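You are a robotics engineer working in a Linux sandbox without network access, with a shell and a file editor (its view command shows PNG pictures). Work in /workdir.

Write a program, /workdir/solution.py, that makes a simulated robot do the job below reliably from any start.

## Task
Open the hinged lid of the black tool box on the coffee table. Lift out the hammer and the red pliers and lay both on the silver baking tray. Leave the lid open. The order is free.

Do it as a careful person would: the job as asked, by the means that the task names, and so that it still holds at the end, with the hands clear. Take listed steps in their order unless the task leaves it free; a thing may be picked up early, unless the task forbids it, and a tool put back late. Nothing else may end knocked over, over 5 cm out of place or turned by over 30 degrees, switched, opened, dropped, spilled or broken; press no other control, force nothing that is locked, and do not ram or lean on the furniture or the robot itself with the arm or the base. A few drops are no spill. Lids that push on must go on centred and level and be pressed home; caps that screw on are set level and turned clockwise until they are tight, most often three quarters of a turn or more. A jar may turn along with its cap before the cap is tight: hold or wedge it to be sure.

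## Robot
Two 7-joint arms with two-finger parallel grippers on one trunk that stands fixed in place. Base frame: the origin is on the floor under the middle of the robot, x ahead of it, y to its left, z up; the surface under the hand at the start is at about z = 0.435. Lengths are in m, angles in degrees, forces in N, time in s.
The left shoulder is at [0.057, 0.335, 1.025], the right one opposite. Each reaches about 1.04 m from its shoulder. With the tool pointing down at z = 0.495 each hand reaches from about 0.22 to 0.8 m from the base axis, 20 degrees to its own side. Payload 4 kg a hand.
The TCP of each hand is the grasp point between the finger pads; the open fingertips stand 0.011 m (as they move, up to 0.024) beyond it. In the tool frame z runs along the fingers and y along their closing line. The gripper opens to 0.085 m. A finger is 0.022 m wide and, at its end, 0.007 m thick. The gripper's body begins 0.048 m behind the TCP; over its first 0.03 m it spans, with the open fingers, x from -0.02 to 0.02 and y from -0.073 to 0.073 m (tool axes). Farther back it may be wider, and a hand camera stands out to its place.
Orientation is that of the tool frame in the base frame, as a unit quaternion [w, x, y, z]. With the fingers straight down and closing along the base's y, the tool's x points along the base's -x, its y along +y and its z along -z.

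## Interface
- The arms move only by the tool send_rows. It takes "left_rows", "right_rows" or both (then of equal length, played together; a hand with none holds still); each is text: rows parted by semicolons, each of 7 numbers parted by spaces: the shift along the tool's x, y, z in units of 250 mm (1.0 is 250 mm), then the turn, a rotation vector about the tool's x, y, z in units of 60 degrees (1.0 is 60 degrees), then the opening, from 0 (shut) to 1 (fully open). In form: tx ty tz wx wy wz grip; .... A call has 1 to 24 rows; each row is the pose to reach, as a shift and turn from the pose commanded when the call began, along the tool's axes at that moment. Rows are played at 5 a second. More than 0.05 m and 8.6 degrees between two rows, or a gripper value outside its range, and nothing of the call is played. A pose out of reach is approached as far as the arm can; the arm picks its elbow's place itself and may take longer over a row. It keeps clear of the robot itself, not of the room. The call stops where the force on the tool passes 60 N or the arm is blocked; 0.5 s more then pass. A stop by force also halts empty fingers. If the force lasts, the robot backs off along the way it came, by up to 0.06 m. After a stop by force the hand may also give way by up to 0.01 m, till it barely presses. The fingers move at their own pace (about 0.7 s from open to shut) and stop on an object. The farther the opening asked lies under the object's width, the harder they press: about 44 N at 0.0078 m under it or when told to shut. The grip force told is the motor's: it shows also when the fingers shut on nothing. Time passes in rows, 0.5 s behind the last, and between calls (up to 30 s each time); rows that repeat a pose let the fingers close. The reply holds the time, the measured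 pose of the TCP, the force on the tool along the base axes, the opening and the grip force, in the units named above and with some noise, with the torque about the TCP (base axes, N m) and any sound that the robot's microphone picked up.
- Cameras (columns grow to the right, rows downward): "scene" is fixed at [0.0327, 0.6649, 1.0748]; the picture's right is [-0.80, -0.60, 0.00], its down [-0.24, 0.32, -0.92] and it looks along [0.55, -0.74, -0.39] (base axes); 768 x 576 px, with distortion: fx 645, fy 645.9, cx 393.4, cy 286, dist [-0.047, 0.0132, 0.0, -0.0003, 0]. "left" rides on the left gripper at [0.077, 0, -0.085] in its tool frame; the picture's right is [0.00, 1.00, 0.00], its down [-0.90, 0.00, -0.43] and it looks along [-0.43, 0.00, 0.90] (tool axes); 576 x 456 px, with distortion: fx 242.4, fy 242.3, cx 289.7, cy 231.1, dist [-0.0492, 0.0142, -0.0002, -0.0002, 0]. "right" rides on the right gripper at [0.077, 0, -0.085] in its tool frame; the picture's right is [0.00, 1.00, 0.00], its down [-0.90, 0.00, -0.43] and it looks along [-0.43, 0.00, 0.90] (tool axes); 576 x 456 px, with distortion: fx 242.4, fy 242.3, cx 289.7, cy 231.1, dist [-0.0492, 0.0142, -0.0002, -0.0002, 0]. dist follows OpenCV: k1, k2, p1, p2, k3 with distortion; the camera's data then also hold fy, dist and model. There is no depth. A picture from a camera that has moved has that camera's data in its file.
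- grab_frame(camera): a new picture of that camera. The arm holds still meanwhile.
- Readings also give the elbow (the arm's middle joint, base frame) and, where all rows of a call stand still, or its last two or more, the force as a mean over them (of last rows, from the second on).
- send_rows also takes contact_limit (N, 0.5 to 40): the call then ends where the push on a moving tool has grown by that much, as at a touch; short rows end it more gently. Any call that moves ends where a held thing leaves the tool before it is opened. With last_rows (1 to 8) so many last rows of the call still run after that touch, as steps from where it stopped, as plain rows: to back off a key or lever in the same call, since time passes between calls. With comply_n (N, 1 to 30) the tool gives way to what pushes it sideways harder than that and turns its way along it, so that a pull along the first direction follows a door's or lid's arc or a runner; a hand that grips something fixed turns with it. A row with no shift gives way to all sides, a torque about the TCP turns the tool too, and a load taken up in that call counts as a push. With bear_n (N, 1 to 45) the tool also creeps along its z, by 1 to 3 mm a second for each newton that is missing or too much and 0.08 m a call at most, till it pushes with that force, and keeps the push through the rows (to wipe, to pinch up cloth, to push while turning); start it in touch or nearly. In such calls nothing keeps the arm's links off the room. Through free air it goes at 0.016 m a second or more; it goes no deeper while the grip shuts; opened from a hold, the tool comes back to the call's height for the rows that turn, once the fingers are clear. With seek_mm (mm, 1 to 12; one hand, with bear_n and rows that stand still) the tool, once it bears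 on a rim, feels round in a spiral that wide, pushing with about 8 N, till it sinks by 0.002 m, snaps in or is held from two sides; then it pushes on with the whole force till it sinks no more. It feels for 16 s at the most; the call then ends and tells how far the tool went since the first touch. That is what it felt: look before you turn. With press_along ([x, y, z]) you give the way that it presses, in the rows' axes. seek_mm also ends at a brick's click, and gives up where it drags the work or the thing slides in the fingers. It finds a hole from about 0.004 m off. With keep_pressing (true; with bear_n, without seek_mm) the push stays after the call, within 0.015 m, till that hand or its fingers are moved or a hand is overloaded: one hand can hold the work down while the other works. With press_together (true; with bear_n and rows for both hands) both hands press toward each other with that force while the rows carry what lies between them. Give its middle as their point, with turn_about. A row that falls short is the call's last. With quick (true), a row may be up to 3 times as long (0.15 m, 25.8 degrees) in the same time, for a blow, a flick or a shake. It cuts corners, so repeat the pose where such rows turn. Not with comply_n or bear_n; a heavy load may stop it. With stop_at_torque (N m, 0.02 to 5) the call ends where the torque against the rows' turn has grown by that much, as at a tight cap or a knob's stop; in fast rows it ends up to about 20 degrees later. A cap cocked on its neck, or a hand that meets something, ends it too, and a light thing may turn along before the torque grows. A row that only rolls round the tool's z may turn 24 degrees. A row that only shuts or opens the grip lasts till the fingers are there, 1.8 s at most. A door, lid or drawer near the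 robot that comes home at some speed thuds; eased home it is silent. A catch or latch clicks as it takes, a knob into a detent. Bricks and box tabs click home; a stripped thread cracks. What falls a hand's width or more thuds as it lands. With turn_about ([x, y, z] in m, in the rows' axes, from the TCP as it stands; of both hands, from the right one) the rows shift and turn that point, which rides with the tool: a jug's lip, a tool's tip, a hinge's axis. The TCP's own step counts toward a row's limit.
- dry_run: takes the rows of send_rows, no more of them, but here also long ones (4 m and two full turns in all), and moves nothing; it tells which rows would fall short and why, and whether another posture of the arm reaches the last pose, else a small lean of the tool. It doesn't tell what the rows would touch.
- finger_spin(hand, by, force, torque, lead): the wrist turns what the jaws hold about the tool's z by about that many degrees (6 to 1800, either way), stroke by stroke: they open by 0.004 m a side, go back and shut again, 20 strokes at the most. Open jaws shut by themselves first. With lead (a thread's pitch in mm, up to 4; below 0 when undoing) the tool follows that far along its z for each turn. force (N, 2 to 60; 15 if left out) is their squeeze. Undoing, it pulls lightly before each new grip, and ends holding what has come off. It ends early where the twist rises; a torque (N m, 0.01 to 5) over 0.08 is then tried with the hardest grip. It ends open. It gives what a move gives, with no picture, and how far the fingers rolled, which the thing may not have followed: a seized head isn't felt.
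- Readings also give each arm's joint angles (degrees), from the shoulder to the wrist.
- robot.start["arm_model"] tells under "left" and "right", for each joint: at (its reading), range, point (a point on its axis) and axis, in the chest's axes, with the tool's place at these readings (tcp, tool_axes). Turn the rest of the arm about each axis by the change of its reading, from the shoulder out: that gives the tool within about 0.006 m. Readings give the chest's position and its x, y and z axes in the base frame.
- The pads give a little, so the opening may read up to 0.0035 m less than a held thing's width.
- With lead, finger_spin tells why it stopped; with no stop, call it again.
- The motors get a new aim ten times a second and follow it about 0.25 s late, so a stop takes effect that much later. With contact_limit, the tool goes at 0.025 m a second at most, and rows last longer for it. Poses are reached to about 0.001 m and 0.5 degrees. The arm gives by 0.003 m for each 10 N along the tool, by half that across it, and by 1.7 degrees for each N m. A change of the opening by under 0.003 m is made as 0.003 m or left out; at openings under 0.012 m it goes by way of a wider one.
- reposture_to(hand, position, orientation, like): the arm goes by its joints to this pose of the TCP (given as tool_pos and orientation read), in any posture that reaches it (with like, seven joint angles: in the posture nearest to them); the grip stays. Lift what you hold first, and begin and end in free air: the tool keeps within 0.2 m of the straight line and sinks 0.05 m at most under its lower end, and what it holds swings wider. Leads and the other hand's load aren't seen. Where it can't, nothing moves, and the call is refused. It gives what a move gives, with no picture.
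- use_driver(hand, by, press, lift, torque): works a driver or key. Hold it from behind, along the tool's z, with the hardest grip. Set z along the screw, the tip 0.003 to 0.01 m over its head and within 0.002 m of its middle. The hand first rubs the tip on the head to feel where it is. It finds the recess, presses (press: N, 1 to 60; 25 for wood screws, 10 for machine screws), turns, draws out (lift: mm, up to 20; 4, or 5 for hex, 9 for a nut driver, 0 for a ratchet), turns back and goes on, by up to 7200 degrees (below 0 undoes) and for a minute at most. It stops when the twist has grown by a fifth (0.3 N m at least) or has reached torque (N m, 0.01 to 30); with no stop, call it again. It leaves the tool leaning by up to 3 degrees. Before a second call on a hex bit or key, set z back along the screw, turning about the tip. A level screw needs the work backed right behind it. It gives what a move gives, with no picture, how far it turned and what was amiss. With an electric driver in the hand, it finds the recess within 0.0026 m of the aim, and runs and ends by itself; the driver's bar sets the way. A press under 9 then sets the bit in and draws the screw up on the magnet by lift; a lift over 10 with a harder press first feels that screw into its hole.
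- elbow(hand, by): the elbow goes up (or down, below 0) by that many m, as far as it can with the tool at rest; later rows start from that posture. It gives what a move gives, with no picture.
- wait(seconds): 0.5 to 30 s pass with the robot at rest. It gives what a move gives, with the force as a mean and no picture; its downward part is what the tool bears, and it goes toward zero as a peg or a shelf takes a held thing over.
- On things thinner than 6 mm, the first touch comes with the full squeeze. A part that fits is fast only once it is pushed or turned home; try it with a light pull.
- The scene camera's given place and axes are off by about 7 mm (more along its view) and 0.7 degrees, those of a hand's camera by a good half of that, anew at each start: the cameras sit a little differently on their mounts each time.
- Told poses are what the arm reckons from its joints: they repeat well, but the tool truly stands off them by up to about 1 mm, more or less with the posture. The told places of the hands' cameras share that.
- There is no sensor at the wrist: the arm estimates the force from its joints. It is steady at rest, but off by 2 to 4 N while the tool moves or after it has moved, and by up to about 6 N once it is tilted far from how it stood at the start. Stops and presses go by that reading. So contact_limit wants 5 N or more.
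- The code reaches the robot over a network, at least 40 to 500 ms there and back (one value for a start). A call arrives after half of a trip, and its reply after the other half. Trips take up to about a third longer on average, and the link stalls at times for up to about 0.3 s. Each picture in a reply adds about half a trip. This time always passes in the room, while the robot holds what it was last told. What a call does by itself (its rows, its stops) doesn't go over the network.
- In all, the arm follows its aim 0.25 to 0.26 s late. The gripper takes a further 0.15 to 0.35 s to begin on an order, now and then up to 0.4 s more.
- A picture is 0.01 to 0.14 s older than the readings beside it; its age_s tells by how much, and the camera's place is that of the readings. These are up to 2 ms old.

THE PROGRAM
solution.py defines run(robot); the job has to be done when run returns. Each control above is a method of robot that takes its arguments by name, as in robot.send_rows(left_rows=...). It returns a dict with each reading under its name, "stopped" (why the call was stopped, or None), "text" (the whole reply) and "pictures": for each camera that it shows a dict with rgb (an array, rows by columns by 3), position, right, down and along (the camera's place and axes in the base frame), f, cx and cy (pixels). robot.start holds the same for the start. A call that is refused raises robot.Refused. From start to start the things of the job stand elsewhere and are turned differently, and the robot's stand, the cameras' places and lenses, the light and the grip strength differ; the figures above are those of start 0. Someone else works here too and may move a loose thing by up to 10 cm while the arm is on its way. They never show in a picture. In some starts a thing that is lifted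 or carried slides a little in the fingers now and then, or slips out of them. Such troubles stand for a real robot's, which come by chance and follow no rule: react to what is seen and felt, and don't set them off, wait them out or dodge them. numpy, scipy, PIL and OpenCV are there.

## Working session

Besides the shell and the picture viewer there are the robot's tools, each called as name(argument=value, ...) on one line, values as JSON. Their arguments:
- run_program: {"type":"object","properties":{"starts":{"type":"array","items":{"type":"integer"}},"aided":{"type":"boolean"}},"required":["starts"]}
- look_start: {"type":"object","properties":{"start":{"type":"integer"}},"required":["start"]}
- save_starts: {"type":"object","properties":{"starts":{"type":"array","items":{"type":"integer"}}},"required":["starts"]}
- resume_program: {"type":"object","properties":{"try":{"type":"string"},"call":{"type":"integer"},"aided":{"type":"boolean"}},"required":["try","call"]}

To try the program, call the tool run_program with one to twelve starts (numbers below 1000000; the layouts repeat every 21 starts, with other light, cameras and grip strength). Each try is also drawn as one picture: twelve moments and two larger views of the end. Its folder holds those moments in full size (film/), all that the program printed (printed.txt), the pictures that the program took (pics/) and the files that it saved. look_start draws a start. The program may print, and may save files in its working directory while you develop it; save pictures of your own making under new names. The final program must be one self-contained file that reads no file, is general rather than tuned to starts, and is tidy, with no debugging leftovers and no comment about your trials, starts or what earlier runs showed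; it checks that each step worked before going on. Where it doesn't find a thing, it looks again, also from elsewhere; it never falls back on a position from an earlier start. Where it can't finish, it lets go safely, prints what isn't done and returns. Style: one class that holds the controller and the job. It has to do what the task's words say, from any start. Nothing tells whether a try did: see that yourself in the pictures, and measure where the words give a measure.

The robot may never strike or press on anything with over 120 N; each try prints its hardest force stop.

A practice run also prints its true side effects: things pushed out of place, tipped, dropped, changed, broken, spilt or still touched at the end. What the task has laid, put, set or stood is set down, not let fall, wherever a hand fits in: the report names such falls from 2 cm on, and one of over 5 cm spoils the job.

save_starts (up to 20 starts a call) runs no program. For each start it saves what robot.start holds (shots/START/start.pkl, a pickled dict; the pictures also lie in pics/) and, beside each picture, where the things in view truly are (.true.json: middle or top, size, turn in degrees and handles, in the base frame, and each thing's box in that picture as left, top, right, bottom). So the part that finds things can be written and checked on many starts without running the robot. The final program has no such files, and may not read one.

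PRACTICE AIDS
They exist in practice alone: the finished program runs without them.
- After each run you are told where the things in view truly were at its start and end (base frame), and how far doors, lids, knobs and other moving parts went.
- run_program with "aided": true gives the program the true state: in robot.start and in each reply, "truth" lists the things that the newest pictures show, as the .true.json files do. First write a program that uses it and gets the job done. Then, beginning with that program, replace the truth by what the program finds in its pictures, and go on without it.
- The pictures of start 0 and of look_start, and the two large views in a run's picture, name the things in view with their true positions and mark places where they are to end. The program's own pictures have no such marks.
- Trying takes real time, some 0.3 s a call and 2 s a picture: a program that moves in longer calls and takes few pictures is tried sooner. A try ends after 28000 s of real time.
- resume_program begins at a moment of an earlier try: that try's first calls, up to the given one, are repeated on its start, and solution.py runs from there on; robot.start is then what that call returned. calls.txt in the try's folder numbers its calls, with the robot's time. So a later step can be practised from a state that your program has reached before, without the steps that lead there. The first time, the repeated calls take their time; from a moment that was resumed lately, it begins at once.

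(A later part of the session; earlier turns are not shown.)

```bash
cd /workdir && cat src/30_move.py src/40_see.py
```

```text
    # --------------------------------------------------------------- moves

    def call(self, control, **arguments):
        reply = getattr(self.robot, control)(**arguments)
        self.now.update(reply)
        return reply

    def pose(self, hand):
        w, x, y, z = self.now[hand + '_orientation']
        return np.array(self.now[hand + '_tool_pos']), Rotation.from_quat([x, y, z, w]).as_matrix()

    def force(self, hand):
        return np.array(self.now[hand + '_force'])

    def gap(self, hand):
        return self.now[hand + '_finger_gap']

    def rows(self, hand, start, poses):
        lines = []
        for position, rotation in poses:
            row = (*(start[1].T @ (position - start[0]) / 0.25),
                   *(self.rotvec(start[1].T @ rotation) / 60.0), self.grip[hand])
            lines.append(' '.join('%.5f' % value for value in row))
        return {hand + '_rows': ';'.join(lines)}

    def is_at(self, hand, pose, within=0.008):
        position, rotation = self.pose(hand)
        return (np.linalg.norm(position - pose[0]) < within
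                and np.linalg.norm(self.rotvec(rotation.T @ pose[1])) < 500 * within)

    def go(self, hand, ways, step=0.04, angle=7.0, **options):
        """Move through the ways in straight lines. True if nothing stopped the hand."""
        start = self.pose(hand)
        poses = self.between(start, ways, step, angle)
        while poses:
            part, poses = poses[:24], poses[24:]
            if self.call('send_rows', **self.rows(hand, start, part), **options)['stopped']:
                return False
            start = part[-1]
            if not self.is_at(hand, start, 0.02):
                return False
        return True

    def nudge(self, hand, by, step=0.01, **options):
        return self.go(hand, [self.shifted(self.pose(hand), by)], step, **options)

    def creep(self, hand, ways, limit=12.0):
        """Like go, but slowly, and stopping at a touch."""
        return self.go(hand, ways, 0.005, 2.0, contact_limit=limit)

    def feel(self, hand, by, limit=6.0):
        """Creep by the shift until the hand touches something. True if it did."""
        self.nudge(hand, by, 0.002, contact_limit=limit)
        return self.touched()

    def touched(self):
        return 'force' in (self.now['stopped'] or '')

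    def set_gap(self, hand, gap):
        self.grip[hand] = float(np.clip(gap / self.OPENING, 0.0, 1.0))
        self.go(hand, [self.pose(hand)])

    def in_reach(self, hand, ways):
        start = self.pose(hand)
        poses = self.between(start, ways, 0.2, 30.0)
        if len(poses) > 24:
            poses = ways[:24]
        try:
            text = self.robot.dry_run(**self.rows(hand, start, poses))['text']
            if 'every row is in reach' not in text: self.log('dry', len(poses), [p[0].round(3).tolist() for p in poses], text)
            return 'every row is in reach' in text
        except self.robot.Refused:
            return False

    def can_follow(self, hand, ways, weight):
        """Whether the arm can carry a weight through the ways from its present posture."""
        poses = self.between(self.pose(hand), ways, 0.12, 22.0)
        effort = self.follow(hand, np.array(self.now[hand + '_joint angles']), poses, [(0.0, 0.0, -weight)] * len(poses))
        return effort is not None and self.in_reach(hand, ways)

    def reposture(self, hand, pose, joints):
        x, y, z, w = Rotation.from_matrix(pose[1]).as_quat()
        try:
            self.call('reposture_to', hand=hand, position=pose[0].tolist(),
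                      orientation=[w, x, y, z], like=joints.tolist())
        except self.robot.Refused:
            return False
        return self.is_at(hand, pose)

    def rise(self, hand):
        """Straight up to the height at which the hand may travel."""
        if self.pose(hand)[0][2] < self.SAFE - 0.01:
            self.go(hand, [self.raised(self.pose(hand), self.SAFE)])
        return self.pose(hand)[0][2] > self.SAFE - 0.03

    def choose(self, options, load=(0.0, 0.0, 0.0)):
        """Bring a hand high over the start of the best option that its arm can follow, and return that option.

        An option is (cost, hand, ways, anything else).
        """
        ranked = []
        for cost, option in sorted(((option[0] + self.stretch(*option[1:3]), option) for option in options),
                                   key=lambda entry: entry[0]):
            hand, ways = option[1:3]
            if cost == np.inf or len(ranked) >= 4 and cost + 0.3 > ranked[0][0]:
                break
            ways = [self.raised(ways[0], max(self.SAFE, ways[0][0][2])), *ways]
            for effort, joints in self.ranked_postures(hand, ways, load)[:2]:
                change = np.abs(joints - self.now[hand + '_joint angles']).max() / 1200.0
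                ranked.append((cost + effort + change, joints, ways, option))
            ranked.sort(key=lambda entry: entry[0])
        for _, joints, ways, option in ranked[:8]:
            hand = option[1]
            self.log('choose', hand, round(_, 2), round(option[0], 2), joints.round().tolist())
            self.make_room(hand, ways)
            if self.rise(hand) and self.reposture(hand, ways[0], joints) and self.in_reach(hand, ways[1:]):
                return option
        return None

    def make_room(self, hand, ways):
        """Unless the other hand backs the box, raise it, and park it if it is near the ways."""
        other = self.HANDS[1 - self.HANDS.index(hand)]
        side = np.sign(self.PARK[other][1])
        if other != self.backing and self.rise(other):
            if min(side * (self.pose(other)[0][1] - way[0][1]) for way in ways) < 0.4:
                self.park(other)

    def park(self, hand):
        pose = np.array(self.PARK[hand]), self.DOWN
        return self.is_at(hand, pose) or bool(self.choose([(0.0, hand, [pose])]))

    # -------------------------------------------------------------- seeing

    def picture(self, hand):
        """The newest picture of a hand's camera, with the points of each finger that hide the view."""
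        picture = dict(self.now['pictures'][hand])
        position, rotation = self.pose(hand)
        half, tip = self.gap(hand) / 2, self.tip_reach(self.gap(hand))
        outline = np.array([(half, tip), (half + 0.008, tip), (half + 0.034, tip - 0.048), (0.072, -0.07), (min(half, 0.02), -0.06)])
        fingers = [[(x, side * y, z) for y, z in outline for x in (-0.011, 0.013)] for side in (-1, 1)]
        picture['fingers'] = list(np.array(fingers) @ rotation.T + position)
        picture['position'] = picture['position'] + rotation @ self.arms[hand]['eye error']
        picture['shades'] = np.log(picture['rgb'].astype(np.float32) + 12.0)
        return picture

    @staticmethod
    def project(picture, points):
        """Columns and rows of points in a picture; far outside it for points that the lens does not take in."""
        right, down, along = np.moveaxis((points - picture['position'])
                                         @ np.array([picture['right'], picture['down'], picture['along']]).T, -1, 0)
        x, y = right / np.maximum(along, 1e-3), down / np.maximum(along, 1e-3)
        k1, k2, p1, p2, k3 = picture['dist']
        r2 = np.minimum(x * x + y * y, 4.0)
        radial = 1 + r2 * (k1 + r2 * (k2 + r2 * k3))
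        column = picture['cx'] + picture['f'] * (x * radial + 2 * p1 * x * y + p2 * (r2 + 2 * x * x))
        row = picture['cy'] + picture['fy'] * (y * radial + p1 * (r2 + 2 * y * y) + 2 * p2 * x * y)
        return [np.where((along > 0.01) & (r2 < 4.0), value, -99.0).astype(np.float32) for value in (column, row)]

    def calibrate(self, hand):
        """Find how far the hand's camera sits off its told place, from the bright sides of the open fingers."""
        picture, (position, rotation) = self.picture(hand), self.pose(hand)
        half, tip = self.gap(hand) / 2, self.tip_reach(self.gap(hand))
        bounds = [((half + across, tip - back), (out, 0)) for across, out in ((0.0005, -1), (0.007, 1))
                  for back in np.linspace(0.006, 0.033, 6)]
        bounds += [((half + across, tip - back), (0, out)) for back, out in ((0.002, 1), (0.037, -1)) for across in (0.002, 0.005)]
        points, outward = (np.array([(x, side * bound[part][0], bound[part][1]) for bound in bounds for side in (-1, 1)])
                           for part, x in ((0, 0.011), (1, 0.0)))
        errors = np.array(list(itertools.product(range(-13, 14), range(-13, 14), range(-20, 21)))) * 0.001
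        inner, outer = (cv2.remap(picture['shades'].mean(axis=2),
                                  *self.project(picture, (points + by * outward - errors[:, None]) @ rotation.T + position),
                                  cv2.INTER_LINEAR) for by in (-0.001, 0.001))
        contrast = np.tanh((inner - outer) / 0.4).mean(axis=1)
        self.contrast = contrast.max()
        if contrast.max() > 0.3:
            self.arms[hand]['eye error'] += errors[contrast > contrast.max() - 0.02].mean(axis=0)

    def box_blocks(self):
        """The corners of the box's four walls and of its lid."""
        (length, width), blocks = self.BOX_HALF, []
        for xs, ys in [((x,), (-width, width)) for x in (-length, length)] + [((-length, length), (y,)) for y in (-width, width)]:
            blocks.append(list(itertools.product(xs, ys, (self.TABLE, self.RIM))))
        lid = np.array(list(itertools.product((-length, length), (-width, width), (self.RIM, self.LID_TOP))))
        blocks.append((lid - self.HINGE) @ self.turn('x', self.lid_angle).T + self.HINGE)
        return [self.from_place(self.places['box'], block) for block in blocks]

    def edge_map(self, picture, cue, height, corner, cells, blocks):
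        """A square of a level plane: its edges as complex numbers, and where it is in view.

        A number's size is the edge's strength, from 0 to 1. Its angle is the direction in which
        the cue grows, or twice that for cues whose edges may go either way.
        """
        mix, faint, order = self.CUES[cue]
        x, y = np.meshgrid(*(start + np.arange(cells) * self.CELL for start in corner))
        columns, rows = self.project(picture, np.dstack([x, y, np.full_like(x, height)]))
        seen = cv2.remap(np.ones(picture['rgb'].shape[:2], np.uint8), columns, rows, cv2.INTER_NEAREST)
        eye = picture['position']
        for block in blocks:
            shadow = eye[:2] + (block - eye)[:, :2] * ((eye[2] - height) / np.maximum(eye[2] - block[:, 2], 0.005))[:, None]
            cv2.fillConvexPoly(seen, cv2.convexHull(np.int32((shadow - corner) / self.CELL)), 0)
        seen = cv2.erode(seen, np.ones((3, 3), np.uint8)).astype(np.float32)
        flat = cv2.remap(picture['shades'], columns, rows, cv2.INTER_LINEAR, borderMode=cv2.BORDER_REPLICATE)
        flat = cv2.GaussianBlur(flat, (0, 0), 0.7) @ np.float32(mix).T
        slope = np.gradient(flat, axis=1) + 1j * np.gradient(flat, axis=0)
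        edges = seen * (slope ** order).sum(axis=2) / ((np.abs(slope) ** 2).sum(axis=2) + faint ** 2) ** (order / 2)
        return gaussian_filter(edges, 0.7) - gaussian_filter(edges, 6.0) * (order - 1), seen

    def strokes(self, shape, spread):
        """(cue, height, points, normals) of each stroke of an outline; points and normals as complex numbers."""
        mirrors, lines = self.OUTLINES[shape]
        strokes = []
        for cue, height, corners in lines:
            corners = self.opened(np.array(corners) @ (0.001, 0.001j), spread)
            way = np.r_[0.0, np.cumsum(np.abs(np.diff(corners)))]
            points = np.interp(np.linspace(0.0, way[-1], int(way[-1] / 0.003) + 2), way, corners)
            normals = 1j * np.gradient(points) / np.abs(np.gradient(points))
            for x, y in mirrors:
                strokes.append((cue, height, x * points.real + 1j * y * points.imag, x * normals.real + 1j * y * normals.imag))
        return strokes

    def opened(self, points, spread):
        """Points of the pliers, as complex numbers, with each half turned about the rivet by the spread."""
        arms = points - self.RIVET
        return self.RIVET + arms * np.exp(1j * np.radians(spread) * np.sign(arms.real * arms.imag + 1e-9))

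    def candidates(self, strokes, maps, yaws, border):
        """Places (in cells of the maps) at which the strokes lie on many edges, best first."""
        small = {key: cv2.pyrDown(cv2.GaussianBlur(np.dstack([edges.real, edges.imag]), (0, 0), 0.8))
                 for key, (edges, _) in maps.items()}
        half, peaks = border // 2, []
        for yaw in yaws:
            spin = np.exp(1j * np.radians(yaw))
            templates = {key: np.zeros((2 * half + 1,) * 2, np.complex64) for key in maps}
            for cue, height, points, normals in strokes:
                cells = np.round(points * spin / (2 * self.CELL)) + half * (1 + 1j)
                np.add.at(templates[cue, height], (cells.imag.astype(int), cells.real.astype(int)),
                          (normals * spin) ** self.CUES[cue][2] / np.sqrt(len(points)))
            match = sum(cv2.matchTemplate(small[key], np.dstack([template.real, template.imag]), cv2.TM_CCORR)
                        for key, template in templates.items())
            for _ in range(2):
                _, best, _, (column, row) = cv2.minMaxLoc(match)
                peaks.append((best, 2 * (column + half), 2 * (row + half), yaw))
                cv2.circle(match, (column, row), 3, -99.0, -1)
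        chosen = []
        for _, *place in sorted(peaks, reverse=True):
            if all(np.hypot(*np.subtract(place, other)[:2]) > 5 or abs(self.wrap(place[2] - other[2])) > 10 for other in chosen):
                chosen.append(place)
        return chosen[:5]

    def support(self, strokes, maps, place):
        """For each stroke, the mean strength of the edges along it and the share of it that is in view."""
        spin, result = np.exp(1j * np.radians(place[2])), []
        for cue, height, points, normals in strokes:
            cells = points * spin / self.CELL + complex(*place[:2])
            edges, seen = (map_coordinates(layer, [cells.imag, cells.real], order=1) for layer in maps[cue, height])
            result.append(((edges * np.conj(normals * spin) ** self.CUES[cue][2]).real.mean(), seen.mean()))
        return np.array(result).T

    def match(self, strokes, picture, centre, reach, yaws, blocks):
        """(quality, place) of the best fit of an outline within reach of the centre."""
        border = 2 * int(max(np.abs(stroke[2]).max() for stroke in strokes) / (2 * self.CELL) + 2)
        steps = 2 * round(reach / (2 * self.CELL))
        corner = centre[:2] - (steps + border) * self.CELL
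        maps = {key: self.edge_map(picture, *key, corner, 2 * (steps + border) + 1, blocks)
                for key in {stroke[:2] for stroke in strokes}}
        weights = np.sqrt([len(stroke[2]) for stroke in strokes])
        weights /= weights.sum()
        fits = []
        for start in self.candidates(strokes, maps, yaws, border):
            def misfit(place):
                return 1e-3 * np.square(place - start).sum() - weights @ self.support(strokes, maps, place)[0]

            place = minimize(misfit, start, method='Nelder-Mead',
                             options={'initial_simplex': np.vstack([start, start + np.eye(3)]), 'xatol': 0.1}).x
            strength, seen = self.support(strokes, maps, place)
            quality = weights @ strength / max(weights @ seen, 0.4)
            fits.append((quality, np.array([*(corner + place[:2] * self.CELL), place[2]]), weights @ strength, np.array([strength, seen])))
        self.fits = fits
        return max(fits, key=lambda fit: fit[2])[:2]
```

```bash
cd /workdir && cat src/41_truth.py src/45_look.py src/50_lid.py
```

```text
    def picture(self, hand):
        import pickle
        p = dict(self.now['pictures'][hand]); p['truth'] = self.now.get('truth'); p['hand'] = hand; p['gap'] = self.gap(hand)
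        p['pose'] = self.pose(hand); p['places'] = dict(self.places); p['lid'] = self.lid_angle; p['grip'] = self.grip[hand]
        import inspect; p['why'] = [f.function for f in inspect.stack()[1:5]]; p['asked'] = []
        self.count = getattr(self, 'count', 0) + 1; p['file'] = 'look%02d.pkl' % self.count
        return p

    def spot(self, name, picture):
        import pickle
        picture['asked'].append(name); pickle.dump(picture, open(picture['file'], 'wb'))
        T = {t['name']: t for t in picture['truth']}
        if name == 'box':
            lid, t = T.get('tool box lid'), T.get('tool box')
            if lid: self.lid_angle = self.LID_OPEN if lid['now'] > 60 else 0.0
            if t: place = np.array([*t['centre'][:2], self.wrap(t['yaw'], 180)])
            elif lid:
                yaw = np.degrees(np.arctan2(lid['axis'][1], lid['axis'][0]))
                place = np.array([*self.from_place([*lid['pivot'][:2], yaw], (0, 0.107, 0))[:2], yaw])
            else: return False
        else:
            t = T.get({'tray': 'baking tray'}.get(name, name))
            if not t: return False
            place = np.array([*t['centre'][:2], self.wrap(t['yaw'], 180) if name == 'tray' else self.wrap(t['yaw'] + 180)])
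            if name == 'pliers': place[:2] = self.from_place(place, (0, -0.009, 0))[:2]
        self.log('spot', name, place.round(4), self.lid_angle if name == 'box' else (t['tilt'], t['foot_top_z']))
        self.places[name] = place
        return True

    # ------------------------------------------------------------- looking

    def view(self, hand):
        self.call('grab_frame', camera=hand)
        return self.picture(hand)

    def survey(self, place):
        """A picture of a place from above, or None."""
        options, target = [], np.array([place[0], place[1], 0.5])
        for hand, yaw, lean in itertools.product(self.HANDS, (0.0, 90.0, -90.0), (0.0, 15.0)):
            rotation = self.turn('y', -lean) @ self.DOWN @ self.turn('z', yaw)
            ray, eye = rotation @ (-0.22, 0.0, 1.0), rotation @ self.arms[hand]['eye']
            position = target + ray * (self.SAFE + eye[2] - target[2]) / ray[2] - eye
            far = np.linalg.norm(position - self.pose(hand)[0])
            options.append((abs(yaw) / 150.0 + lean / 30.0 + far / 2.0, hand, [(position, rotation)]))
        option = self.choose(options)
        if option is None:
            return None
        self.set_gap(option[1], self.OPENING)
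        return self.view(option[1])

    def find(self, name):
        """Look for a thing from above: first where it was last, then all over the table."""
        holders = list(self.FLOORS) if name in self.BODY else []
        last = [self.holder_at(self.places[name]) or name] if holders and name in self.places else [name]
        aims = [(thing, self.places[thing]) for thing in dict.fromkeys(last + holders) if thing in self.places]
        aims += [(None, np.array([x, y, 0.0])) for x in (0.45, 0.68) for y in (0.15, -0.2)]
        for _ in range(len(aims) + 2):
            if not aims:
                break
            thing, aim = aims.pop(0)
            picture = self.survey(aim)
            if picture is None:
                continue
            if thing in holders:
                self.spot(thing, picture)
                for other in set(self.BODY) - {name}:
                    self.spot(other, picture)
            if self.spot(name, picture):
                if np.linalg.norm(self.places[name][:2] - aim[:2]) < (0.18 if holders else 0.07):
                    return True
                aims.insert(0, (name, self.places[name]))
        return False

    def stayed(self, name, hand):
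        """A last look before a touch. False if the thing is seen to have been moved."""
        before = self.places[name]
        riders = [tool for tool in self.BODY if tool in self.places and self.holder_at(self.places[tool]) == name]
        if not self.spot(name, self.view(hand)):
            return True
        after = self.places[name]
        for tool in riders:
            self.places[tool] = self.carried_along(self.places[tool], before, after)
        self.log('stayed', name, (after - before).round(4))
        return np.linalg.norm(after[:2] - before[:2]) < 0.012 and abs(self.wrap(after[2] - before[2])) < 5.0


    # ------------------------------------------------------------- the lid

    def box_axes(self):
        """The box's hinge line and front, and the sign of its end that is nearer to the robot."""
        along, front, _ = self.turn('z', self.places['box'][2]).T
        return along, front, -np.sign(along[:2] @ self.places['box'][:2])

    def wall_pose(self, side, along, finger, rotation):
        """A point of the open hand just under the rim, a little way off the box's front (side 1) or back (-1)."""
        point = np.array([along, side * (self.BOX_HALF[1] + 0.026), self.RIM - 0.005])
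        return self.placed(self.places['box'], point - rotation @ finger, rotation)

    def touch_wall(self, options, inward, load):
        """Set the fingertips against a wall. Gives the option taken, or None if the wall is not where it was seen."""
        self.set_gap(options[0][1], self.OPENING)
        option = self.choose(options, load)
        if option is None:
            return None
        hand, pose = option[1], option[2][0]
        touched = (self.go(hand, [self.shifted(pose, -0.02 * inward + (0.0, 0.0, 0.12))]) and self.stayed('box', hand)
                   and self.creep(hand, [pose]) and self.feel(hand, 0.04 * inward) and (self.pose(hand)[0] - pose[0]) @ inward > 0.008)
        return option if touched else None

    def free_catch(self, behind, ahead, push):
        """Lift the lid's tab past its catch, which may hold more than the box weighs.

        One hand backs the box. The other pins its front with one finger and rolls about it, so
        that its second finger comes up under the tab.
        """
        _, front, near = self.box_axes()
        pinning = np.array([0.011, -near * 0.046, 0.011])
        lifting = np.array([0.011, near * 0.0495, 0.011])
        rolled = lambda pose, by: self.swung(pose, pose[0] + pose[1] @ pinning, self.turn(front, near * by))
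        backs, pries = [], []
        for lean, flip in itertools.product((35.0, 50.0), (1.0, -1.0)):
            rotation = self.turn('x', lean) @ self.DOWN @ self.turn('z', 90.0 * flip)
            pose = self.wall_pose(-1, near * 0.075, np.array([0.011 * flip, 0.0, 0.011]), rotation)
            backs.append((lean / 100.0 - flip / 5.0, behind, [pose, self.shifted(pose, 0.03 * front)]))
        for roll in (26.0, 19.0, 12.0):
            rotation = (self.turn('y', near * roll) @ self.turn('z', -near * 3.5) @ self.turn('x', -60.0)
                        @ self.DOWN @ self.turn('z', -90.0))
            pose = self.wall_pose(1, -near * 0.015, lifting, rotation)
            pries.append((-roll / 70.0, ahead, [pose, rolled(self.shifted(pose, -0.035 * front), 14.0)], roll))
        backed = self.touch_wall(backs, front, -push * front)
        self.backing, rest = behind, self.pose(behind)
        option = backed and self.touch_wall(pries, -front, push * front - (0.0, 0.0, 14.0))
        self.backing = None
        ready = bool(option) and self.stayed('box', behind)
        if ready:
            for angles in (np.zeros(8), np.r_[np.zeros(4), np.linspace(1.0, 18.0 + option[3] / 5.0, 20)]):
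                start = self.pose(ahead)
                self.call('send_rows', **self.rows(ahead, start, [rolled(start, angle) for angle in angles]),
                          bear_n=push, press_along=(start[1].T @ -front).tolist(), keep_pressing=True)
                self.note('pry', ahead, self.now[ahead + '_joint angles'], (self.to_place(self.places['box'], [self.pose(ahead)[0] + self.pose(ahead)[1] @ f for f in (pinning, lifting)]) * 1000).round(1).tolist())
        if self.pose(ahead)[0][2] < self.SAFE - 0.05:
            self.nudge(ahead, 0.05 * front, 0.004)
        if backed:
            self.go(behind, [rest], 0.003)
        if self.pose(behind)[0][2] < self.SAFE - 0.05:
            self.nudge(behind, -0.03 * front)
        self.rise(ahead)
        self.rise(behind)
        return ready

    def lid_arc(self, grasp, angles):
        hinge = self.from_place(self.places['box'], self.HINGE)
        return [self.swung(grasp, hinge, self.turn(self.box_axes()[0], angle)) for angle in angles]

    def swing_lid(self, hand):
        """Take the lid by its bar and swing it open. False if it is missed or still caught."""
        along, _, near = self.box_axes()
        options = []
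        for lean, shift in itertools.product((0.0, 12.0, 25.0, 38.0), (0.03, -0.03)):
            rotation = self.turn('y', near * lean) @ self.DOWN @ self.turn('z', 90.0 + 90.0 * near)
            grasp = (near * shift, 0.0, self.BAR_TOP + 0.009), rotation
            options.append((lean / 200.0, hand, self.lid_arc(self.placed(self.places['box'], *grasp), range(2, 103, 10)), grasp))
        self.set_gap(hand, 0.055)
        option = self.choose(options, (0.0, 0.0, -6.0))
        if option is None:
            return False
        if not (self.go(hand, [self.shifted(option[2][0], (0.0, 0.0, 0.12))]) and self.stayed('box', hand)):
            return False
        grasp = self.lid_arc(self.placed(self.places['box'], *option[3]), [2.0])[0]
        if not (self.go(hand, [self.shifted(grasp, (0.0, 0.0, 0.07))]) and self.creep(hand, [grasp])
                and self.stayed('box', hand)):
            return False
        self.set_gap(hand, 0.0)
        idle, height = self.force(hand), self.pose(hand)[0][2]
        angle = lambda: 2.0 + self.rotvec(self.pose(hand)[1] @ grasp[1].T) @ along

        def swing(goal, step):
            by = goal - angle()
            return self.go(hand, self.lid_arc(self.pose(hand), np.linspace(0.0, by, int(abs(by) / step) + 2)[1:]))

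        self.note('bar', hand)
        free = 0.012 < self.gap(hand) < 0.032 and swing(9.0, 1.0)
        self.note('bar up', hand, idle, angle())
        free = free and idle[2] - self.force(hand)[2] < 14.0 and self.pose(hand)[0][2] > height + 0.0075
        opened = free and all(swing(goal, 3.0) and self.gap(hand) > 0.012 for goal in (35.0, 60.0, 85.0, 102.0))
        self.note('swung', hand, angle())
        if not opened and self.gap(hand) > 0.012:
            swing(2.0, 2.0)
        self.set_gap(hand, 0.045)
        self.nudge(hand, -0.07 * self.pose(hand)[1][:, 2])
        self.rise(hand)
        self.lid_angle = self.LID_OPEN if opened else 0.0
        return opened
```

```bash
cd /workdir && cat src/60_tools.py src/70_job.py src/90_dev.py src/99_run.py tools/mk.sh
```

```text
    # ----------------------------------------------------------- the tools

    def holder_at(self, place):
        """The box or the tray, if the place lies in it."""
        for holder, (half, _) in self.FLOORS.items():
            if holder in self.places and (np.abs(self.to_place(self.places[holder], place)[:2]) < half).all():
                return holder
        return None

    def floor_at(self, place):
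        holder = self.holder_at(place)
        return self.FLOORS[holder][1] if holder else self.TABLE

    def body(self, name, place):
        x, y, radius = np.array(self.BODY[name]).T
        return np.c_[self.from_place(place, np.c_[x, y, radius + self.floor_at(place)]), radius]

    def floor_margin(self, holder, balls):
        """How far the balls lie inside the flat floor of the box or the tray."""
        offset = np.abs(self.to_place(self.places[holder], balls[:, :3])[:, :2])
        return float((self.FLOORS[holder][0] - offset - balls[:, 3:]).min())

    def other_tools(self, name):
        bodies = [self.body(other, self.places[other]) for other in self.BODY if other != name and other in self.places]
        return np.vstack(bodies + [np.empty((0, 4))])

    @staticmethod
    def apart(balls, others):
        return (cdist(balls[:, :3], others[:, :3]) - balls[:, 3:] - others[:, 3]).min(initial=1.0)

    def on_tray(self, name):
        body = self.body(name, self.places[name])
        return self.floor_margin('tray', body) > -0.01 and self.apart(body, self.other_tools(name)) > -0.006

    def holding_pose(self, place, grasp):
        position, rotation = self.placed(place, *grasp.pose)
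        return position + (0.0, 0.0, self.floor_at(place)), rotation

    def held_place(self, pose, grasp):
        """The place under a tool that is held in a hand at the pose."""
        rotation = pose[1] @ grasp.pose[1].T
        return np.array([*(pose[0] - rotation @ grasp.pose[0])[:2], self.rotvec(rotation)[2]])

    def room_along(self, balls, ways):
        """Least distance from the box of balls that ride with the hand along the ways."""
        poses = self.between(ways[0], ways[1:], 0.02, 20.0)
        return self.clearance(np.vstack([self.posed(balls, pose) for pose in poses]))

    def approach(self, grasp, place, laden):
        """(cost, ways) from high above down to a tool's place, slanting where the lid overhangs; None if blocked."""
        pose, shape = self.holding_pose(place, grasp), self.hand_shape(grasp.hand, grasp.gap)
        if (self.stretch(grasp.hand, [pose]) == np.inf or self.clearance(self.posed(shape, pose)) < 0.004
                or self.apart(self.posed(shape, pose), self.other_tools(grasp.tool)) < 0.002):
            return None
        if laden:
            x, y, radius = np.array(self.BODY[grasp.tool]).T
            shape = np.vstack([shape, np.c_[(np.c_[x, y, radius] - grasp.pose[0]) @ grasp.pose[1], radius]])
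        inside, back = self.holder_at(place) == 'box', -self.box_axes()[1]
        least, ample = (0.004, 0.011) if inside else (0.01, 0.035)
        options = []
        for high, low in ((0.0, 0.0), (0.05, 0.0), (0.09, 0.025), (0.15, 0.06))[:1 if inside else 4]:
            ways = [self.shifted(self.raised(pose, self.SAFE), high * back),
                    self.shifted(self.raised(pose, self.HOVER), low * back), pose]
            room, stretch = self.room_along(shape, ways), self.stretch(grasp.hand, ways)
            if room > least and stretch < np.inf:
                options.append((5.0 * high + stretch + max(0.0, ample - room) / (ample - least), ways))
            if room > ample:
                break
        return min(options, key=lambda option: option[0], default=None)

    def grasps(self, name, place, secure):
        """(cost, grasp, ways down to it) for a tool at a place. Secure grasps are deep enough to carry it high."""
        found = []
        for hand, (x, y, yaw, gap, width), flip, pitch in itertools.product(
                self.HANDS, self.GRIPS[name], (0, 180), (0, -9, 9, -17, 17, -25, 25)):
            options = []
            for roll in (0, -4, 4, -8, 8, -12, 12, -16, 16, -24, 24):
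                rotation = (self.turn('z', yaw) @ self.turn('x', roll) @ self.turn('y', pitch)
                            @ self.DOWN @ self.turn('z', flip))
                tips = np.array([x, y, np.abs(rotation[2, :2]) @ (0.011, gap / 2 + 0.007)])
                grasp = Grasp(hand, name, (tips - rotation[:, 2] * self.tip_reach(gap), rotation), gap, width)
                depth = self.WAIST[name] - tips[2] + 0.007 * abs(rotation[2, 0])
                cost = pitch ** 2 / 700.0 + roll ** 2 / 400.0
                if depth > (0.004 if secure else -0.002) and all(cost < option[0] for option in options):
                    down = self.approach(grasp, place, secure)
                    options += [(cost + down[0], grasp, down[1])] if down else []
            found += sorted(options, key=lambda option: option[0])[:1]
        return found

    def tray_places(self, name):
        """(cost, place) of the places where a tool fits on the tray; those far from the lid are preferred."""
        tray, found, others = self.places['tray'], [], self.other_tools(name)
        for x, y, yaw in itertools.product(np.linspace(-0.105, 0.105, 7), np.linspace(-0.075, 0.075, 11),
                                           range(0, 360, 15)):
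            if abs(self.wrap(tray[2] + yaw - self.places[name][2])) < 120.0:
                place = np.array([*self.from_place(tray, (x, y, 0.0))[:2], tray[2] + yaw])
                body = self.body(name, place)
                edge = self.floor_margin('tray', body)
                if edge > 0.008 and self.apart(body, others) > 0.015:
                    cost = (max(0.0, 0.028 - edge) + max(0.0, 0.04 - self.apart(body, others))) / 0.025
                    found.append((cost + max(0.0, 0.03 - abs(y)) * 12.0 + abs(self.wrap(yaw, 180.0)) / 60.0, place))
        return found

    def relay_places(self, name):
        """(cost, place) of the places in the box from which a tool can be brought to the tray."""
        box, found, goals, onward = self.places['box'], [], self.tray_places(name), {}
        along = box[2] + 180.0 * round((self.places[name][2] - box[2]) / 180.0)
        for x, y, yaw in itertools.product((-0.065, 0.0, 0.065), (-0.02, 0.0, 0.022), (0.0, -20.0, 20.0)):
            place = np.array([*self.from_place(box, (x, y, 0.0))[:2], along + yaw])
            body = self.body(name, place)
            if (self.floor_margin('box', body) < 0.008 or self.apart(body, self.other_tools(name)) < 0.008
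                    or np.linalg.norm(place[:2] - self.places[name][:2]) < 0.01):
                continue
            best = np.inf
            for cost, grasp, _ in self.grasps(name, place, True):
                key = grasp.hand, grasp.pose[1].tobytes()
                if cost < best and key not in onward:
                    onward[key] = min((put[0] for put in self.puts(grasp, None, goals, False)), default=np.inf)
                best = min(best, cost + onward.get(key, np.inf))
            found.append((best + 3.0 * abs(x) + abs(yaw) / 100.0, place))
        return found

    def puts(self, grasp, start, goals, hop):
        """(cost, ways from the start to the goal, ways up from there) for the best of the goals."""
        best, ranked = [], []
        for cost, place in goals:
            ranked.append((cost + self.stretch(grasp.hand, [self.holding_pose(place, grasp)]), cost, place))
        for least, cost, place in sorted(ranked, key=lambda entry: entry[0]):
            if least == np.inf or len(best) >= 4 and least > best[3][0]:
                break
            down = self.approach(grasp, place, not hop)
            if down is None:
                continue
            ways = down[1]
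            if hop:
                ways = [self.shifted(pose, (0.0, 0.0, self.HOP)) for pose in (start, ways[2])] + ways[2:]
                if self.room_along(self.hand_shape(grasp.hand, grasp.gap), ways) < 0.004:
                    continue
            best = sorted(best + [(cost + down[0], ways, down[1][1::-1])], key=lambda option: option[0])
        return best

    def carries(self, name, start, goals, hop):
        """Options to take a tool at a place and set it down at one of the goals, by a low hop or over the lid."""
        options = []
        for cost, grasp, down in self.grasps(name, start, not hop):
            for more, ways, up in self.puts(grasp, down[2], goals, hop)[:2]:
                ways = down + ways + up if hop else down + down[:1] + ways
                options.append((cost + more, grasp.hand, ways, grasp))
        return options

    def holds(self, grasp):
        return self.grip[grasp.hand] == 0.0 and 0.55 * grasp.width < self.gap(grasp.hand) < 1.5 * grasp.width

    def pick(self, grasp, hover):
        """Go down to a tool, fingertips on the floor, and shut on it. False if it is not there."""
        hand, name = grasp.hand, grasp.tool
        self.set_gap(hand, grasp.gap)
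        if not (self.go(hand, [hover]) and self.stayed(name, hand)):
            return False
        pose = self.holding_pose(self.places[name], grasp)
        if self.creep(hand, [self.shifted(pose, (0.0, 0.0, 0.006))]):
            self.feel(hand, (0.0, 0.0, -0.01))
        self.note('at ' + name, hand, (self.pose(hand)[0] - pose[0]).round(4))
        if self.stayed(name, hand) and self.is_at(hand, pose, 0.02):
            self.set_gap(hand, 0.0)
        self.note('shut', hand, self.now[hand + '_gripper_force'])
        return self.holds(grasp)

    def set_down(self, grasp, pose):
        """Lower the tool in the hand until it is borne, then let go. False if it is not borne or was lost."""
        hand = grasp.hand
        self.creep(hand, [self.shifted(pose, (0.0, 0.0, 0.012))])
        for limit in (8.0, 12.0):
            borne = self.holds(grasp) and self.feel(hand, (0.0, 0.0, pose[0][2] - 0.015 - self.pose(hand)[0][2]), limit)
            self.note('down', hand, (self.pose(hand)[0] - pose[0]).round(4))
            if self.pose(hand)[0][2] < pose[0][2] + 0.004:
                break
        if not (borne and self.holds(grasp) and self.is_at(hand, pose, 0.025)):
            return False
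        self.set_gap(hand, grasp.gap)
        return True

    def carry(self, grasp, holder, goals, hop):
        """Carry the tool in the hand to one of the goals and set it down there.

        Gives whether it was, and the ways up from where the hand then is.
        """
        hand, up = grasp.hand, []
        for _ in range(4):
            before = self.places[holder]
            puts = self.puts(grasp, self.holding_pose(self.places[grasp.tool], grasp), goals, hop)
            put = next((put for put in puts if self.can_follow(hand, put[1], self.WEIGHT[grasp.tool])), None)
            if put is None:
                break
            _, ways, up = put
            move = self.creep if hop else self.go
            if move(hand, ways[:2]) and self.stayed(holder, hand) and self.set_down(grasp, ways[2]):
                return True, up
            if hop or not self.holds(grasp) or not self.go(hand, up):
                break
            goals = [(cost, self.carried_along(place, before, self.places[holder])) for cost, place in goals]
        return False, up

    def transfer(self, name):
        """One attempt to bring a tool from where it was seen to the tray. True if it was set down there.

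        A tool in the box that cannot be taken securely, or by an arm that reaches the tray, is
        only moved to a better place in the box.
        """
        boxed, weight = self.holder_at(self.places[name]) == 'box', self.WEIGHT[name]
        for holder, hop in (('tray', False), ('box', True)) if boxed else (('tray', True), ('tray', False)):
            goals = self.tray_places(name) if holder == 'tray' else self.relay_places(name)
            option = self.choose(self.carries(name, self.places[name], goals, hop), (0.0, 0.0, -weight))
            if option:
                break
        else:
            return False
        _, hand, (high, hover, *_), grasp = option
        done, up = False, [hover, high]
        if self.pick(grasp, hover):
            taken = self.pose(hand)
            if hop or self.creep(hand, [hover], weight + 12.0) and self.go(hand, [high]):
                done, ways = self.carry(grasp, holder, goals, hop)
                up = ways or up
            self.note('carried', hand, done)
            if self.holds(grasp):
                if not hop:
                    self.go(hand, [pose for pose in up if pose[0][2] > self.pose(hand)[0][2]] + [high, hover])
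                self.creep(hand, [self.shifted(taken, (0.0, 0.0, self.HOP))])
                self.set_down(grasp, taken)
                up = [hover, high]
            self.places[name] = self.held_place(self.pose(hand), grasp)
        self.set_gap(hand, grasp.gap)
        if self.pose(hand)[0][2] < self.HOVER - 0.05:
            self.nudge(hand, (0.0, 0.0, 0.025))
        self.go(hand, [pose for pose in up if pose[0][2] > self.pose(hand)[0][2]], 0.03)
        return done and holder == 'tray'

    # ------------------------------------------------------------- the job

    def open_lid(self):
        for push in (30.0, 30.0, 36.0, 42.0, 45.0):
            if not self.find('box'):
                return False
            if self.lid_angle == self.LID_OPEN:
                return True
            if self.free_catch('right', 'left', push) and self.find('box') and self.lid_angle != self.LID_OPEN:
                self.swing_lid('right')
        return self.find('box') and self.lid_angle == self.LID_OPEN

    def bring(self, name):
        """See to it that a tool lies on the tray, and was set down there rather than dropped."""
        for _ in range(7):
            if not self.find(name):
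                return False
            if name in self.laid and self.on_tray(name):
                return True
            self.laid.discard(name)
            if self.transfer(name):
                self.laid.add(name)
        return self.find(name) and name in self.laid and self.on_tray(name)

    def work(self):
        for hand in self.HANDS:
            picture = self.picture(hand)
            for name in self.FLOORS:
                if name not in self.places:
                    self.spot(name, picture)
        missing = []
        if not self.find('tray'):
            missing.append('the tray was not found')
        if not self.open_lid():
            missing.append('the lid is not open')
        for name in self.BODY:
            if missing or not self.bring(name):
                missing.append('the %s could not be laid on the tray' % name)
        for hand in self.HANDS:
            self.park(hand)
        print('Not done: ' + '; '.join(missing) + '.' if missing else 'Done.')



    def note(self, tag, hand, *more):
        n = self.now
        self.log(tag, hand, n[hand + '_tool_pos'], 'F', n[hand + '_force'], 'T', n[hand + '_ft_torque'], 'gap', self.gap(hand),
              *more, (n.get('stopped') or '')[:70])

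    def log(self, *what):
        with open('log.txt', 'a') as f:
            print(self.now.get('clock'), *what, file=f)

def run(robot):
    ToolBoxJob(robot).work()
#!/bin/bash
cd /workdir/src
case $1 in
aided) cat 10_head.py 20_arm.py 30_move.py 41_truth.py 45_look.py 50_lid.py 60_tools.py 70_job.py 90_dev.py 99_run.py > ../solution.py;;
dev) cat 10_head.py 20_arm.py 30_move.py 40_see.py 45_look.py 50_lid.py 60_tools.py 70_job.py 90_dev.py 99_run.py > ../solution.py;;
esac
python3 -m py_compile ../solution.py
```

```bash
cd /workdir/tools && cat ds.py vv.py ve.py ve2.py ve3.py ve4.py v8.py
```

```text
import glob,pickle,numpy as np
def looks(pat='0[23]*'):
    out=[]
    for f in sorted(glob.glob('/workdir/runs/%s/look*.pkl'%pat)):
        p=pickle.load(open(f,'rb')); p['path']=f; p['id']=f.split('/')[-2][:3]+'_'+f.split('start')[1].replace('/look','_').replace('.pkl',''); out.append(p)
    return out
from ds import *
import cv2,sys
from PIL import Image,ImageDraw
def truth_places(p):
    T={t['name']:t for t in p['truth']}; out={}
    wrap=lambda d,P=360:(d+P/2)%P-P/2
    lid,t=T.get('tool box lid'),T.get('tool box')
    if lid:
        yaw=np.degrees(np.arctan2(lid['axis'][1],lid['axis'][0])); a=np.radians(yaw)
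        out['box']=np.array([lid['pivot'][0]-0.107*np.sin(a),lid['pivot'][1]+0.107*np.cos(a),yaw]); out['lid']=lid['now']
    elif t: out['box']=np.array([*t['centre'][:2],wrap(t['yaw'],180)])
    for n,k in (('tray','baking tray'),('hammer','hammer'),('pliers','pliers')):
        t=T.get(k)
        if t:
            pl=np.array([*t['centre'][:2],wrap(t['yaw'],180) if n=='tray' else wrap(t['yaw']+180)])
            if n=='pliers': a=np.radians(pl[2]); pl[:2]+=(0.009*np.sin(a),-0.009*np.cos(a))
            out[n]=pl; out[n+'_z']=t['foot_top_z']
    return out
def proj(p,P):
    d=np.asarray(P)-p['position']; z=d@np.array(p['along']); zz=np.where(z>0.01,z,np.nan)
    x=d@np.array(p['right'])/zz; y=d@np.array(p['down'])/zz
    k1,k2,p1,p2,k3=p['dist']; r=x*x+y*y; s=1+k1*r+k2*r*r+k3*r**3
    return np.stack([p['cx']+p['f']*(x*s+2*p1*x*y+p2*(r+2*x*x)),p['cy']+p['fy']*(y*s+p1*(r+2*y*y)+2*p2*x*y)],-1)
def rect(p,place,z,hx,hy,res,img=None):
    a=np.radians(place[2]); u,v=np.meshgrid(np.arange(-hx,hx,res)+res/2,np.arange(hy,-hy,-res)-res/2)
    P=np.stack([place[0]+u*np.cos(a)-v*np.sin(a),place[1]+u*np.sin(a)+v*np.cos(a),np.full_like(u,z)],-1)
    q=np.nan_to_num(proj(p,P),nan=-9).astype(np.float32)
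    return cv2.remap(p['rgb'] if img is None else img,q[...,0],q[...,1],cv2.INTER_LINEAR)
def gam(im,g=0.5): return (255*(im/255.)**g).astype(np.uint8)
def mont(ims,labels,cols,out='/workdir/out/a.png'):
    h,w=ims[0].shape[:2]; rows=-(-len(ims)//cols); M=Image.new('RGB',(w*cols,h*rows)); D=ImageDraw.Draw(M)
    for i,(im,l) in enumerate(zip(ims,labels)):
        M.paste(Image.fromarray(im),(i%cols*w,i//cols*h)); D.text((i%cols*w+2,i//cols*h+2),l,fill=(255,255,0))
    M.save(out)
from vv import *
from off import build,Fake
import time
from scipy.spatial.transform import Rotation
np.set_printoptions(precision=3,suppress=True,linewidth=200)
cv2.setNumThreads(1)
def job():
    J=build('10_head.py','20_arm.py','30_move.py','40_see.py','60_tools.py','90_dev.py'); return J(Fake(0))
def load(b,p):
    h=p['hand']; x,y,z,w=Rotation.from_matrix(p['pose'][1]).as_quat()
    b.now.update({'pictures':{h:p},h+'_tool_pos':p['pose'][0],h+'_orientation':[w,x,y,z],h+'_finger_gap':p['gap']})
    b.places=dict(p['places']); b.lid_angle=p['lid']
    return b.picture(h)
def view_centre(pic,z=0.5):
    ray=np.array(pic['along'])-0.2*np.array(pic['down']); return pic['position']+ray*(z-pic['position'][2])/ray[2]
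def kind(p): return {'run':'start','survey':'survey'}.get(p['why'][1],p['why'][2]+('_low' if p['pose'][0][2]<(0.5 if p['why'][2]=='pick' else 0.7 if p['why'][2]=='swing_lid' else 0) else ''))
def one(b,p,shape):
    pic=load(b,p); name={'lid':'box','rim':'box'}.get(shape,shape); T=truth_places(p)
    if 'pliers' in T: T['pliers'][:2]=b.from_place(T['pliers'],(0,0.0025,0))[:2]
    if 'box' in T: b.places['box']=T['box']; b.lid_angle=105. if T.get('lid',105)>60 else 0.
    blocks=pic['fingers']+(b.box_blocks() if name!='box' and 'box' in b.places else [])
    close=p['why'][1]=='stayed'
    t=time.time(); q,pl=b.match(shape,pic,p['places'][name] if close else view_centre(pic),0.13 if close else 0.35,blocks); t=time.time()-t
    tr=T.get(name)
    if shape=='lid' and T.get('lid',105)>60 or shape=='rim' and T.get('lid',105)<60: tr=None
    if name in b.BODY and tr is not None and T[name+'_z'][1]>0.49: tr=None
    def err(pl): return None if tr is None else np.r_[b.to_place(tr,(*pl[:2],0))[:2]*1000,b.wrap(pl[2]-tr[2],360 if name in b.BODY else 180)]
    return dict(id=p['id'],kind=kind(p),hand=p['hand'],shape=shape,q=q,place=pl,err=err(pl),t=t,fits=[(f[0],err(f[1]),f[2],f[3],f[1]) for f in b.fits],pose=p['pose'],truth=tr)
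def draw(b,p,shape,pl,im=None,S=2):
    pic=load(b,p)
    if im is None:
        im=cv2.resize(gam(p['rgb'],0.7),None,fx=S,fy=S,interpolation=cv2.INTER_CUBIC)
        for F in pic['fingers']:
            c,r=b.project(pic,F); ok=c>-90; cv2.polylines(im,[cv2.convexHull(np.int32(np.c_[c,r][ok]*S))],True,(255,0,255))
    for cue,h,pts,n in b.strokes(shape):
        c,r=b.project(pic,b.from_place(pl,np.c_[pts.real,pts.imag,np.full(len(pts),h)]))
        for u,v in zip(c,r): cv2.circle(im,(int(u*S+S/2),int(v*S+S/2)),1,(0,255,0),-1)
    return im
if __name__=='__main__':
    b=job(); L=looks('030_start129')
    for p in L:
        for n in p['asked']:
            for shape in {'box':('lid','rim')}.get(n,(n,)):
                if kind(p) in('free_catch',) or kind(p)=='carry' and n=='box': continue
                r=one(b,p,shape); print(r['id'],r['kind'],shape,'q %.2f'%r['q'],r['err'],'t %.1f'%r['t'],[round(float(f[0]),2) for f in r['fits']])
from ve import *
import multiprocessing as mp,sys,os
def calibrated(L):
    b=job()
    for h in b.HANDS:
        p=next(p for p in L if p['hand']==h and p['gap']>0.08); load(b,p); b.calibrate(h)
    return b
def one(b,p,shape,rng=None,spread=0.0):
    pic=load(b,p); name={'lid':'box','rim':'box'}.get(shape,shape); T=truth_places(p)
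    if 'pliers' in T: T['pliers'][:2]=b.from_place(T['pliers'],(0,0.0025,0))[:2]
    if 'box' in T: b.places['box']=T['box']; b.lid_angle=105. if T.get('lid',105)>60 else 0.
    blocks=pic['fingers']+(b.box_blocks() if name!='box' and 'box' in b.places else [])
    tr=T.get(name)
    if shape=='lid' and T.get('lid',105)>60 or shape=='rim' and T.get('lid',105)<60: tr=None
    if name in b.BODY and tr is not None and T[name+'_z'][1]>0.49: tr=None
    t=time.time(); st=b.strokes(shape,spread); off=None
    if p['why'][1]=='stayed':
        if tr is None: return None
        c=tr.copy()
        if rng is not None:
            off=np.r_[rng.uniform(0.025,0.09)*np.array([np.cos(a:=rng.uniform(0,7)),np.sin(a)]),rng.choice([0,1])*rng.uniform(-30,30)]; c=c+off
        q,pl=b.match(st,pic,c,0.012,c[2]+np.arange(-4,5,2),blocks)
    else: q,pl=b.match(st,pic,view_centre(pic),0.35,range(-180,180,3) if name in b.BODY else range(-90,90,2),blocks)
    t=time.time()-t
    def err(pl): return None if tr is None else np.r_[b.to_place(tr,(*pl[:2],0))[:2]*1000,b.wrap(pl[2]-tr[2],360 if name in b.BODY else 180)]
    return dict(id=p['id'],kind=kind(p),hand=p['hand'],shape=shape,q=q,place=pl,err=err(pl),t=t,fits=[(f[0],err(f[1]),f[2],f[3],f[1]) for f in b.fits],pose=p['pose'],truth=tr,off=off)
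def run(a):
    d,shapes,kinds=a
    L=looks(os.path.basename(d)); out=[]; rng=np.random.default_rng(1)
    if len({p['hand'] for p in L if p['gap']>0.08})<2: return []
    b=calibrated(L); last={}
    for p in L:
        k=kind(p)
        if kinds=='close' and p['why'][1]!='stayed' or kinds=='far' and p['why'][1]=='stayed': continue
        for n in p['asked']:
            if k=='free_catch' or k=='carry' and n=='box': continue
            for shape in {'box':('lid','rim')}.get(n,(n,)):
                if shape not in shapes: continue
                if k=='survey':
                    key=(shape,p['hand'],str(np.round(p['pose'][0],2)),str(np.round(truth_places(p).get(n,0),2)),truth_places(p).get('lid',0)>60)
                    if key in last: continue
                    last[key]=1
                out.append(one(b,p,shape))
                if p['why'][1]=='stayed': out+=[one(b,p,shape,rng) for _ in range(3)]
    return [r for r in out if r]
if __name__=='__main__':
    shapes=sys.argv[1].split(','); kinds=sys.argv[2]
    D=sorted(glob.glob('/workdir/runs/028_*')+glob.glob('/workdir/runs/030_*'))
    with mp.Pool(2) as P: R=sum(P.map(run,[(d,shapes,kinds) for d in D],1),[])
    for s in shapes: pickle.dump([r for r in R if r['shape']==s],open('/workdir/out/res_%s_%s.pkl'%(s,kinds),'wb'))
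import pickle,sys,numpy as np
np.set_printoptions(precision=2,suppress=True,linewidth=220)
def good(e): return e is not None and np.hypot(*e[:2])<15 and abs(e[2])<6
for s in sys.argv[1].split(','):
  R=pickle.load(open('/workdir/out/res_%s_%s.pkl'%(s,sys.argv[2]),'rb'))
  for k in sorted({(r['kind'],r['hand'] if r['kind']=='touch_wall' else '') for r in R}):
    S=[r for r in R if r['kind']==k[0] and k[1] in('',r['hand']) and r['off'] is None]; P=[r for r in S if r['truth'] is not None]; G=[r for r in P if good(r['err'])]
    print('==',s,k,'n',len(S),'present',len(P),'good',len(G),'t %.1f'%np.mean([r['t'] for r in S]))
    if G:
        E=np.array([r['err'] for r in G]); print('   err mean',E.mean(0),'sd',E.std(0),'max',np.abs(E).max(0)); G.sort(key=lambda r:r['q'])
        print('   q true',np.percentile([r['q'] for r in G],[0,5,20,50,100]),[r['id'] for r in G[:3]])
        M=sorted((r['fits'][np.argmax([f[2] for f in r['fits']])][2]-max([f[2] for f in r['fits'] if not good(f[1])],default=0),r['id']) for r in G); print('   margin',[(round(float(m),2),i) for m,i in M[:4]])
    for r in [r for r in P if not good(r['err'])][:8]: print('   BAD',r['id'],'%.2f'%r['q'],r['err'],[round(float(f[0]),2) for f in r['fits'] if good(f[1])])
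    F=sorted([(r['q'],r['id']) for r in S if r['truth'] is None],reverse=True)
    if F: print('   absent',[(round(float(q),2),i) for q,i in F[:6]])
    F=sorted([(r['q'],r['id'],r['off'],r['err']) for r in R if r['kind']==k[0] and k[1] in('',r['hand']) and r['off'] is not None and not good(r['err'])],key=lambda f:-f[0])
    if F: print('   moved',len(F),np.percentile([f[0] for f in F],[50,80,90,95,100]),[(round(float(q),2),i,e.round().tolist()) for q,i,o,e in F[:4]])
import pickle,sys,numpy as np
np.set_printoptions(precision=2,suppress=True,linewidth=220)
def good(e): return e is not None and np.hypot(*e[:2])<15 and abs(e[2])<6
def low(f,share):
    s,v=f[3]; ok=v>0.3
    if ok.sum()<len(v)*0.4: return 0
    x=np.sort(s[ok]/v[ok]); return x[:max(1,int(round(len(x)*share)))].mean()
for s in sys.argv[1].split(','):
    R=pickle.load(open('/workdir/out/res_%s_%s.pkl'%(s,sys.argv[2]),'rb'))
    for k in sorted({r['kind'] for r in R}):
        S=[r for r in R if r['kind']==k]
        T=[(max([f for f in r['fits'] if good(f[1])],key=lambda f:f[2]),r['id']) for r in S if r['off'] is None and any(good(f[1]) for f in r['fits'])]
        F=[(f,r['id']) for r in S for f in r['fits'] if f[1] is None or np.hypot(*f[1][:2])>25 or abs(f[1][2])>30]
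        print('==',s,k,len(T),len(F))
        if not T: continue
        A=np.array([np.where(f[3][1]>0.3,f[3][0]/np.maximum(f[3][1],0.01),np.nan) for f,_ in T])
        print('  stroke median',np.nanmedian(A,0)); print('  stroke 5%    ',np.nanpercentile(A,5,axis=0)); print('  seen',np.mean([f[3][1] for f,_ in T],0))
        for name,m in (('q',lambda f:f[0]),('tot',lambda f:f[2]),('half',lambda f:low(f,0.5)),('quart',lambda f:low(f,0.25))):
            t=sorted((round(float(m(f)),2),i) for f,i in T); u=sorted(((round(float(m(f)),2),i) for f,i in F),reverse=True)
            print('  ',name,'true',t[:3],'med',t[len(t)//2][0],'false',u[:3])
from ve2 import *
def draw(b,p,shape,pl,S=2,spread=0,im=None,col=(0,255,0)):
    pic=load(b,p)
    if im is None: im=cv2.resize(gam(p['rgb'],0.7),None,fx=S,fy=S,interpolation=cv2.INTER_CUBIC)
    for cue,h,pts,n in b.strokes(shape,spread):
        c,r=b.project(pic,b.from_place(pl,np.c_[pts.real,pts.imag,np.full(len(pts),h)]))
        for u,v in zip(c,r): cv2.circle(im,(int(u*S+S/2),int(v*S+S/2)),1,col,-1)
    return im
def show(items,cols=3,f=0.45,far='far'):
    ims=[];lab=[]
    for shape,i in items:
        r=next(r for r in pickle.load(open('/workdir/out/res_%s_%s.pkl'%(shape,far),'rb')) if r['id']==i)
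        L=looks(i[:3]+'_start'+i.split('_')[1]); b=calibrated(L); p=next(p for p in L if p['id']==i)
        bad=[f for f in r['fits'] if f[1] is None or np.hypot(*f[1][:2])>25 or abs(f[1][2])>30]; fb=max(bad,key=lambda f:f[0])
        im=draw(b,p,shape,fb[4],col=(255,0,0)); print(i,shape,'false',fb[1],fb[3][0].round(2),fb[3][1].round(1))
        g=[f for f in r['fits'] if f[1] is not None and np.hypot(*f[1][:2])<15 and abs(f[1][2])<6]
        if g: g=max(g,key=lambda f:f[2]); draw(b,p,shape,g[4],im=im); print('    true',g[3][0].round(2))
        ims.append(cv2.resize(im,None,fx=f,fy=f,interpolation=cv2.INTER_AREA)); lab.append(i+shape)
    mont(ims,lab,cols)
if __name__=='__main__':
    show([('rim','028_109_08'),('rim','028_118_11'),('hammer','028_118_32'),('hammer','028_106_17'),('pliers','028_106_16'),('hammer','030_129_28')],2,0.62)
```

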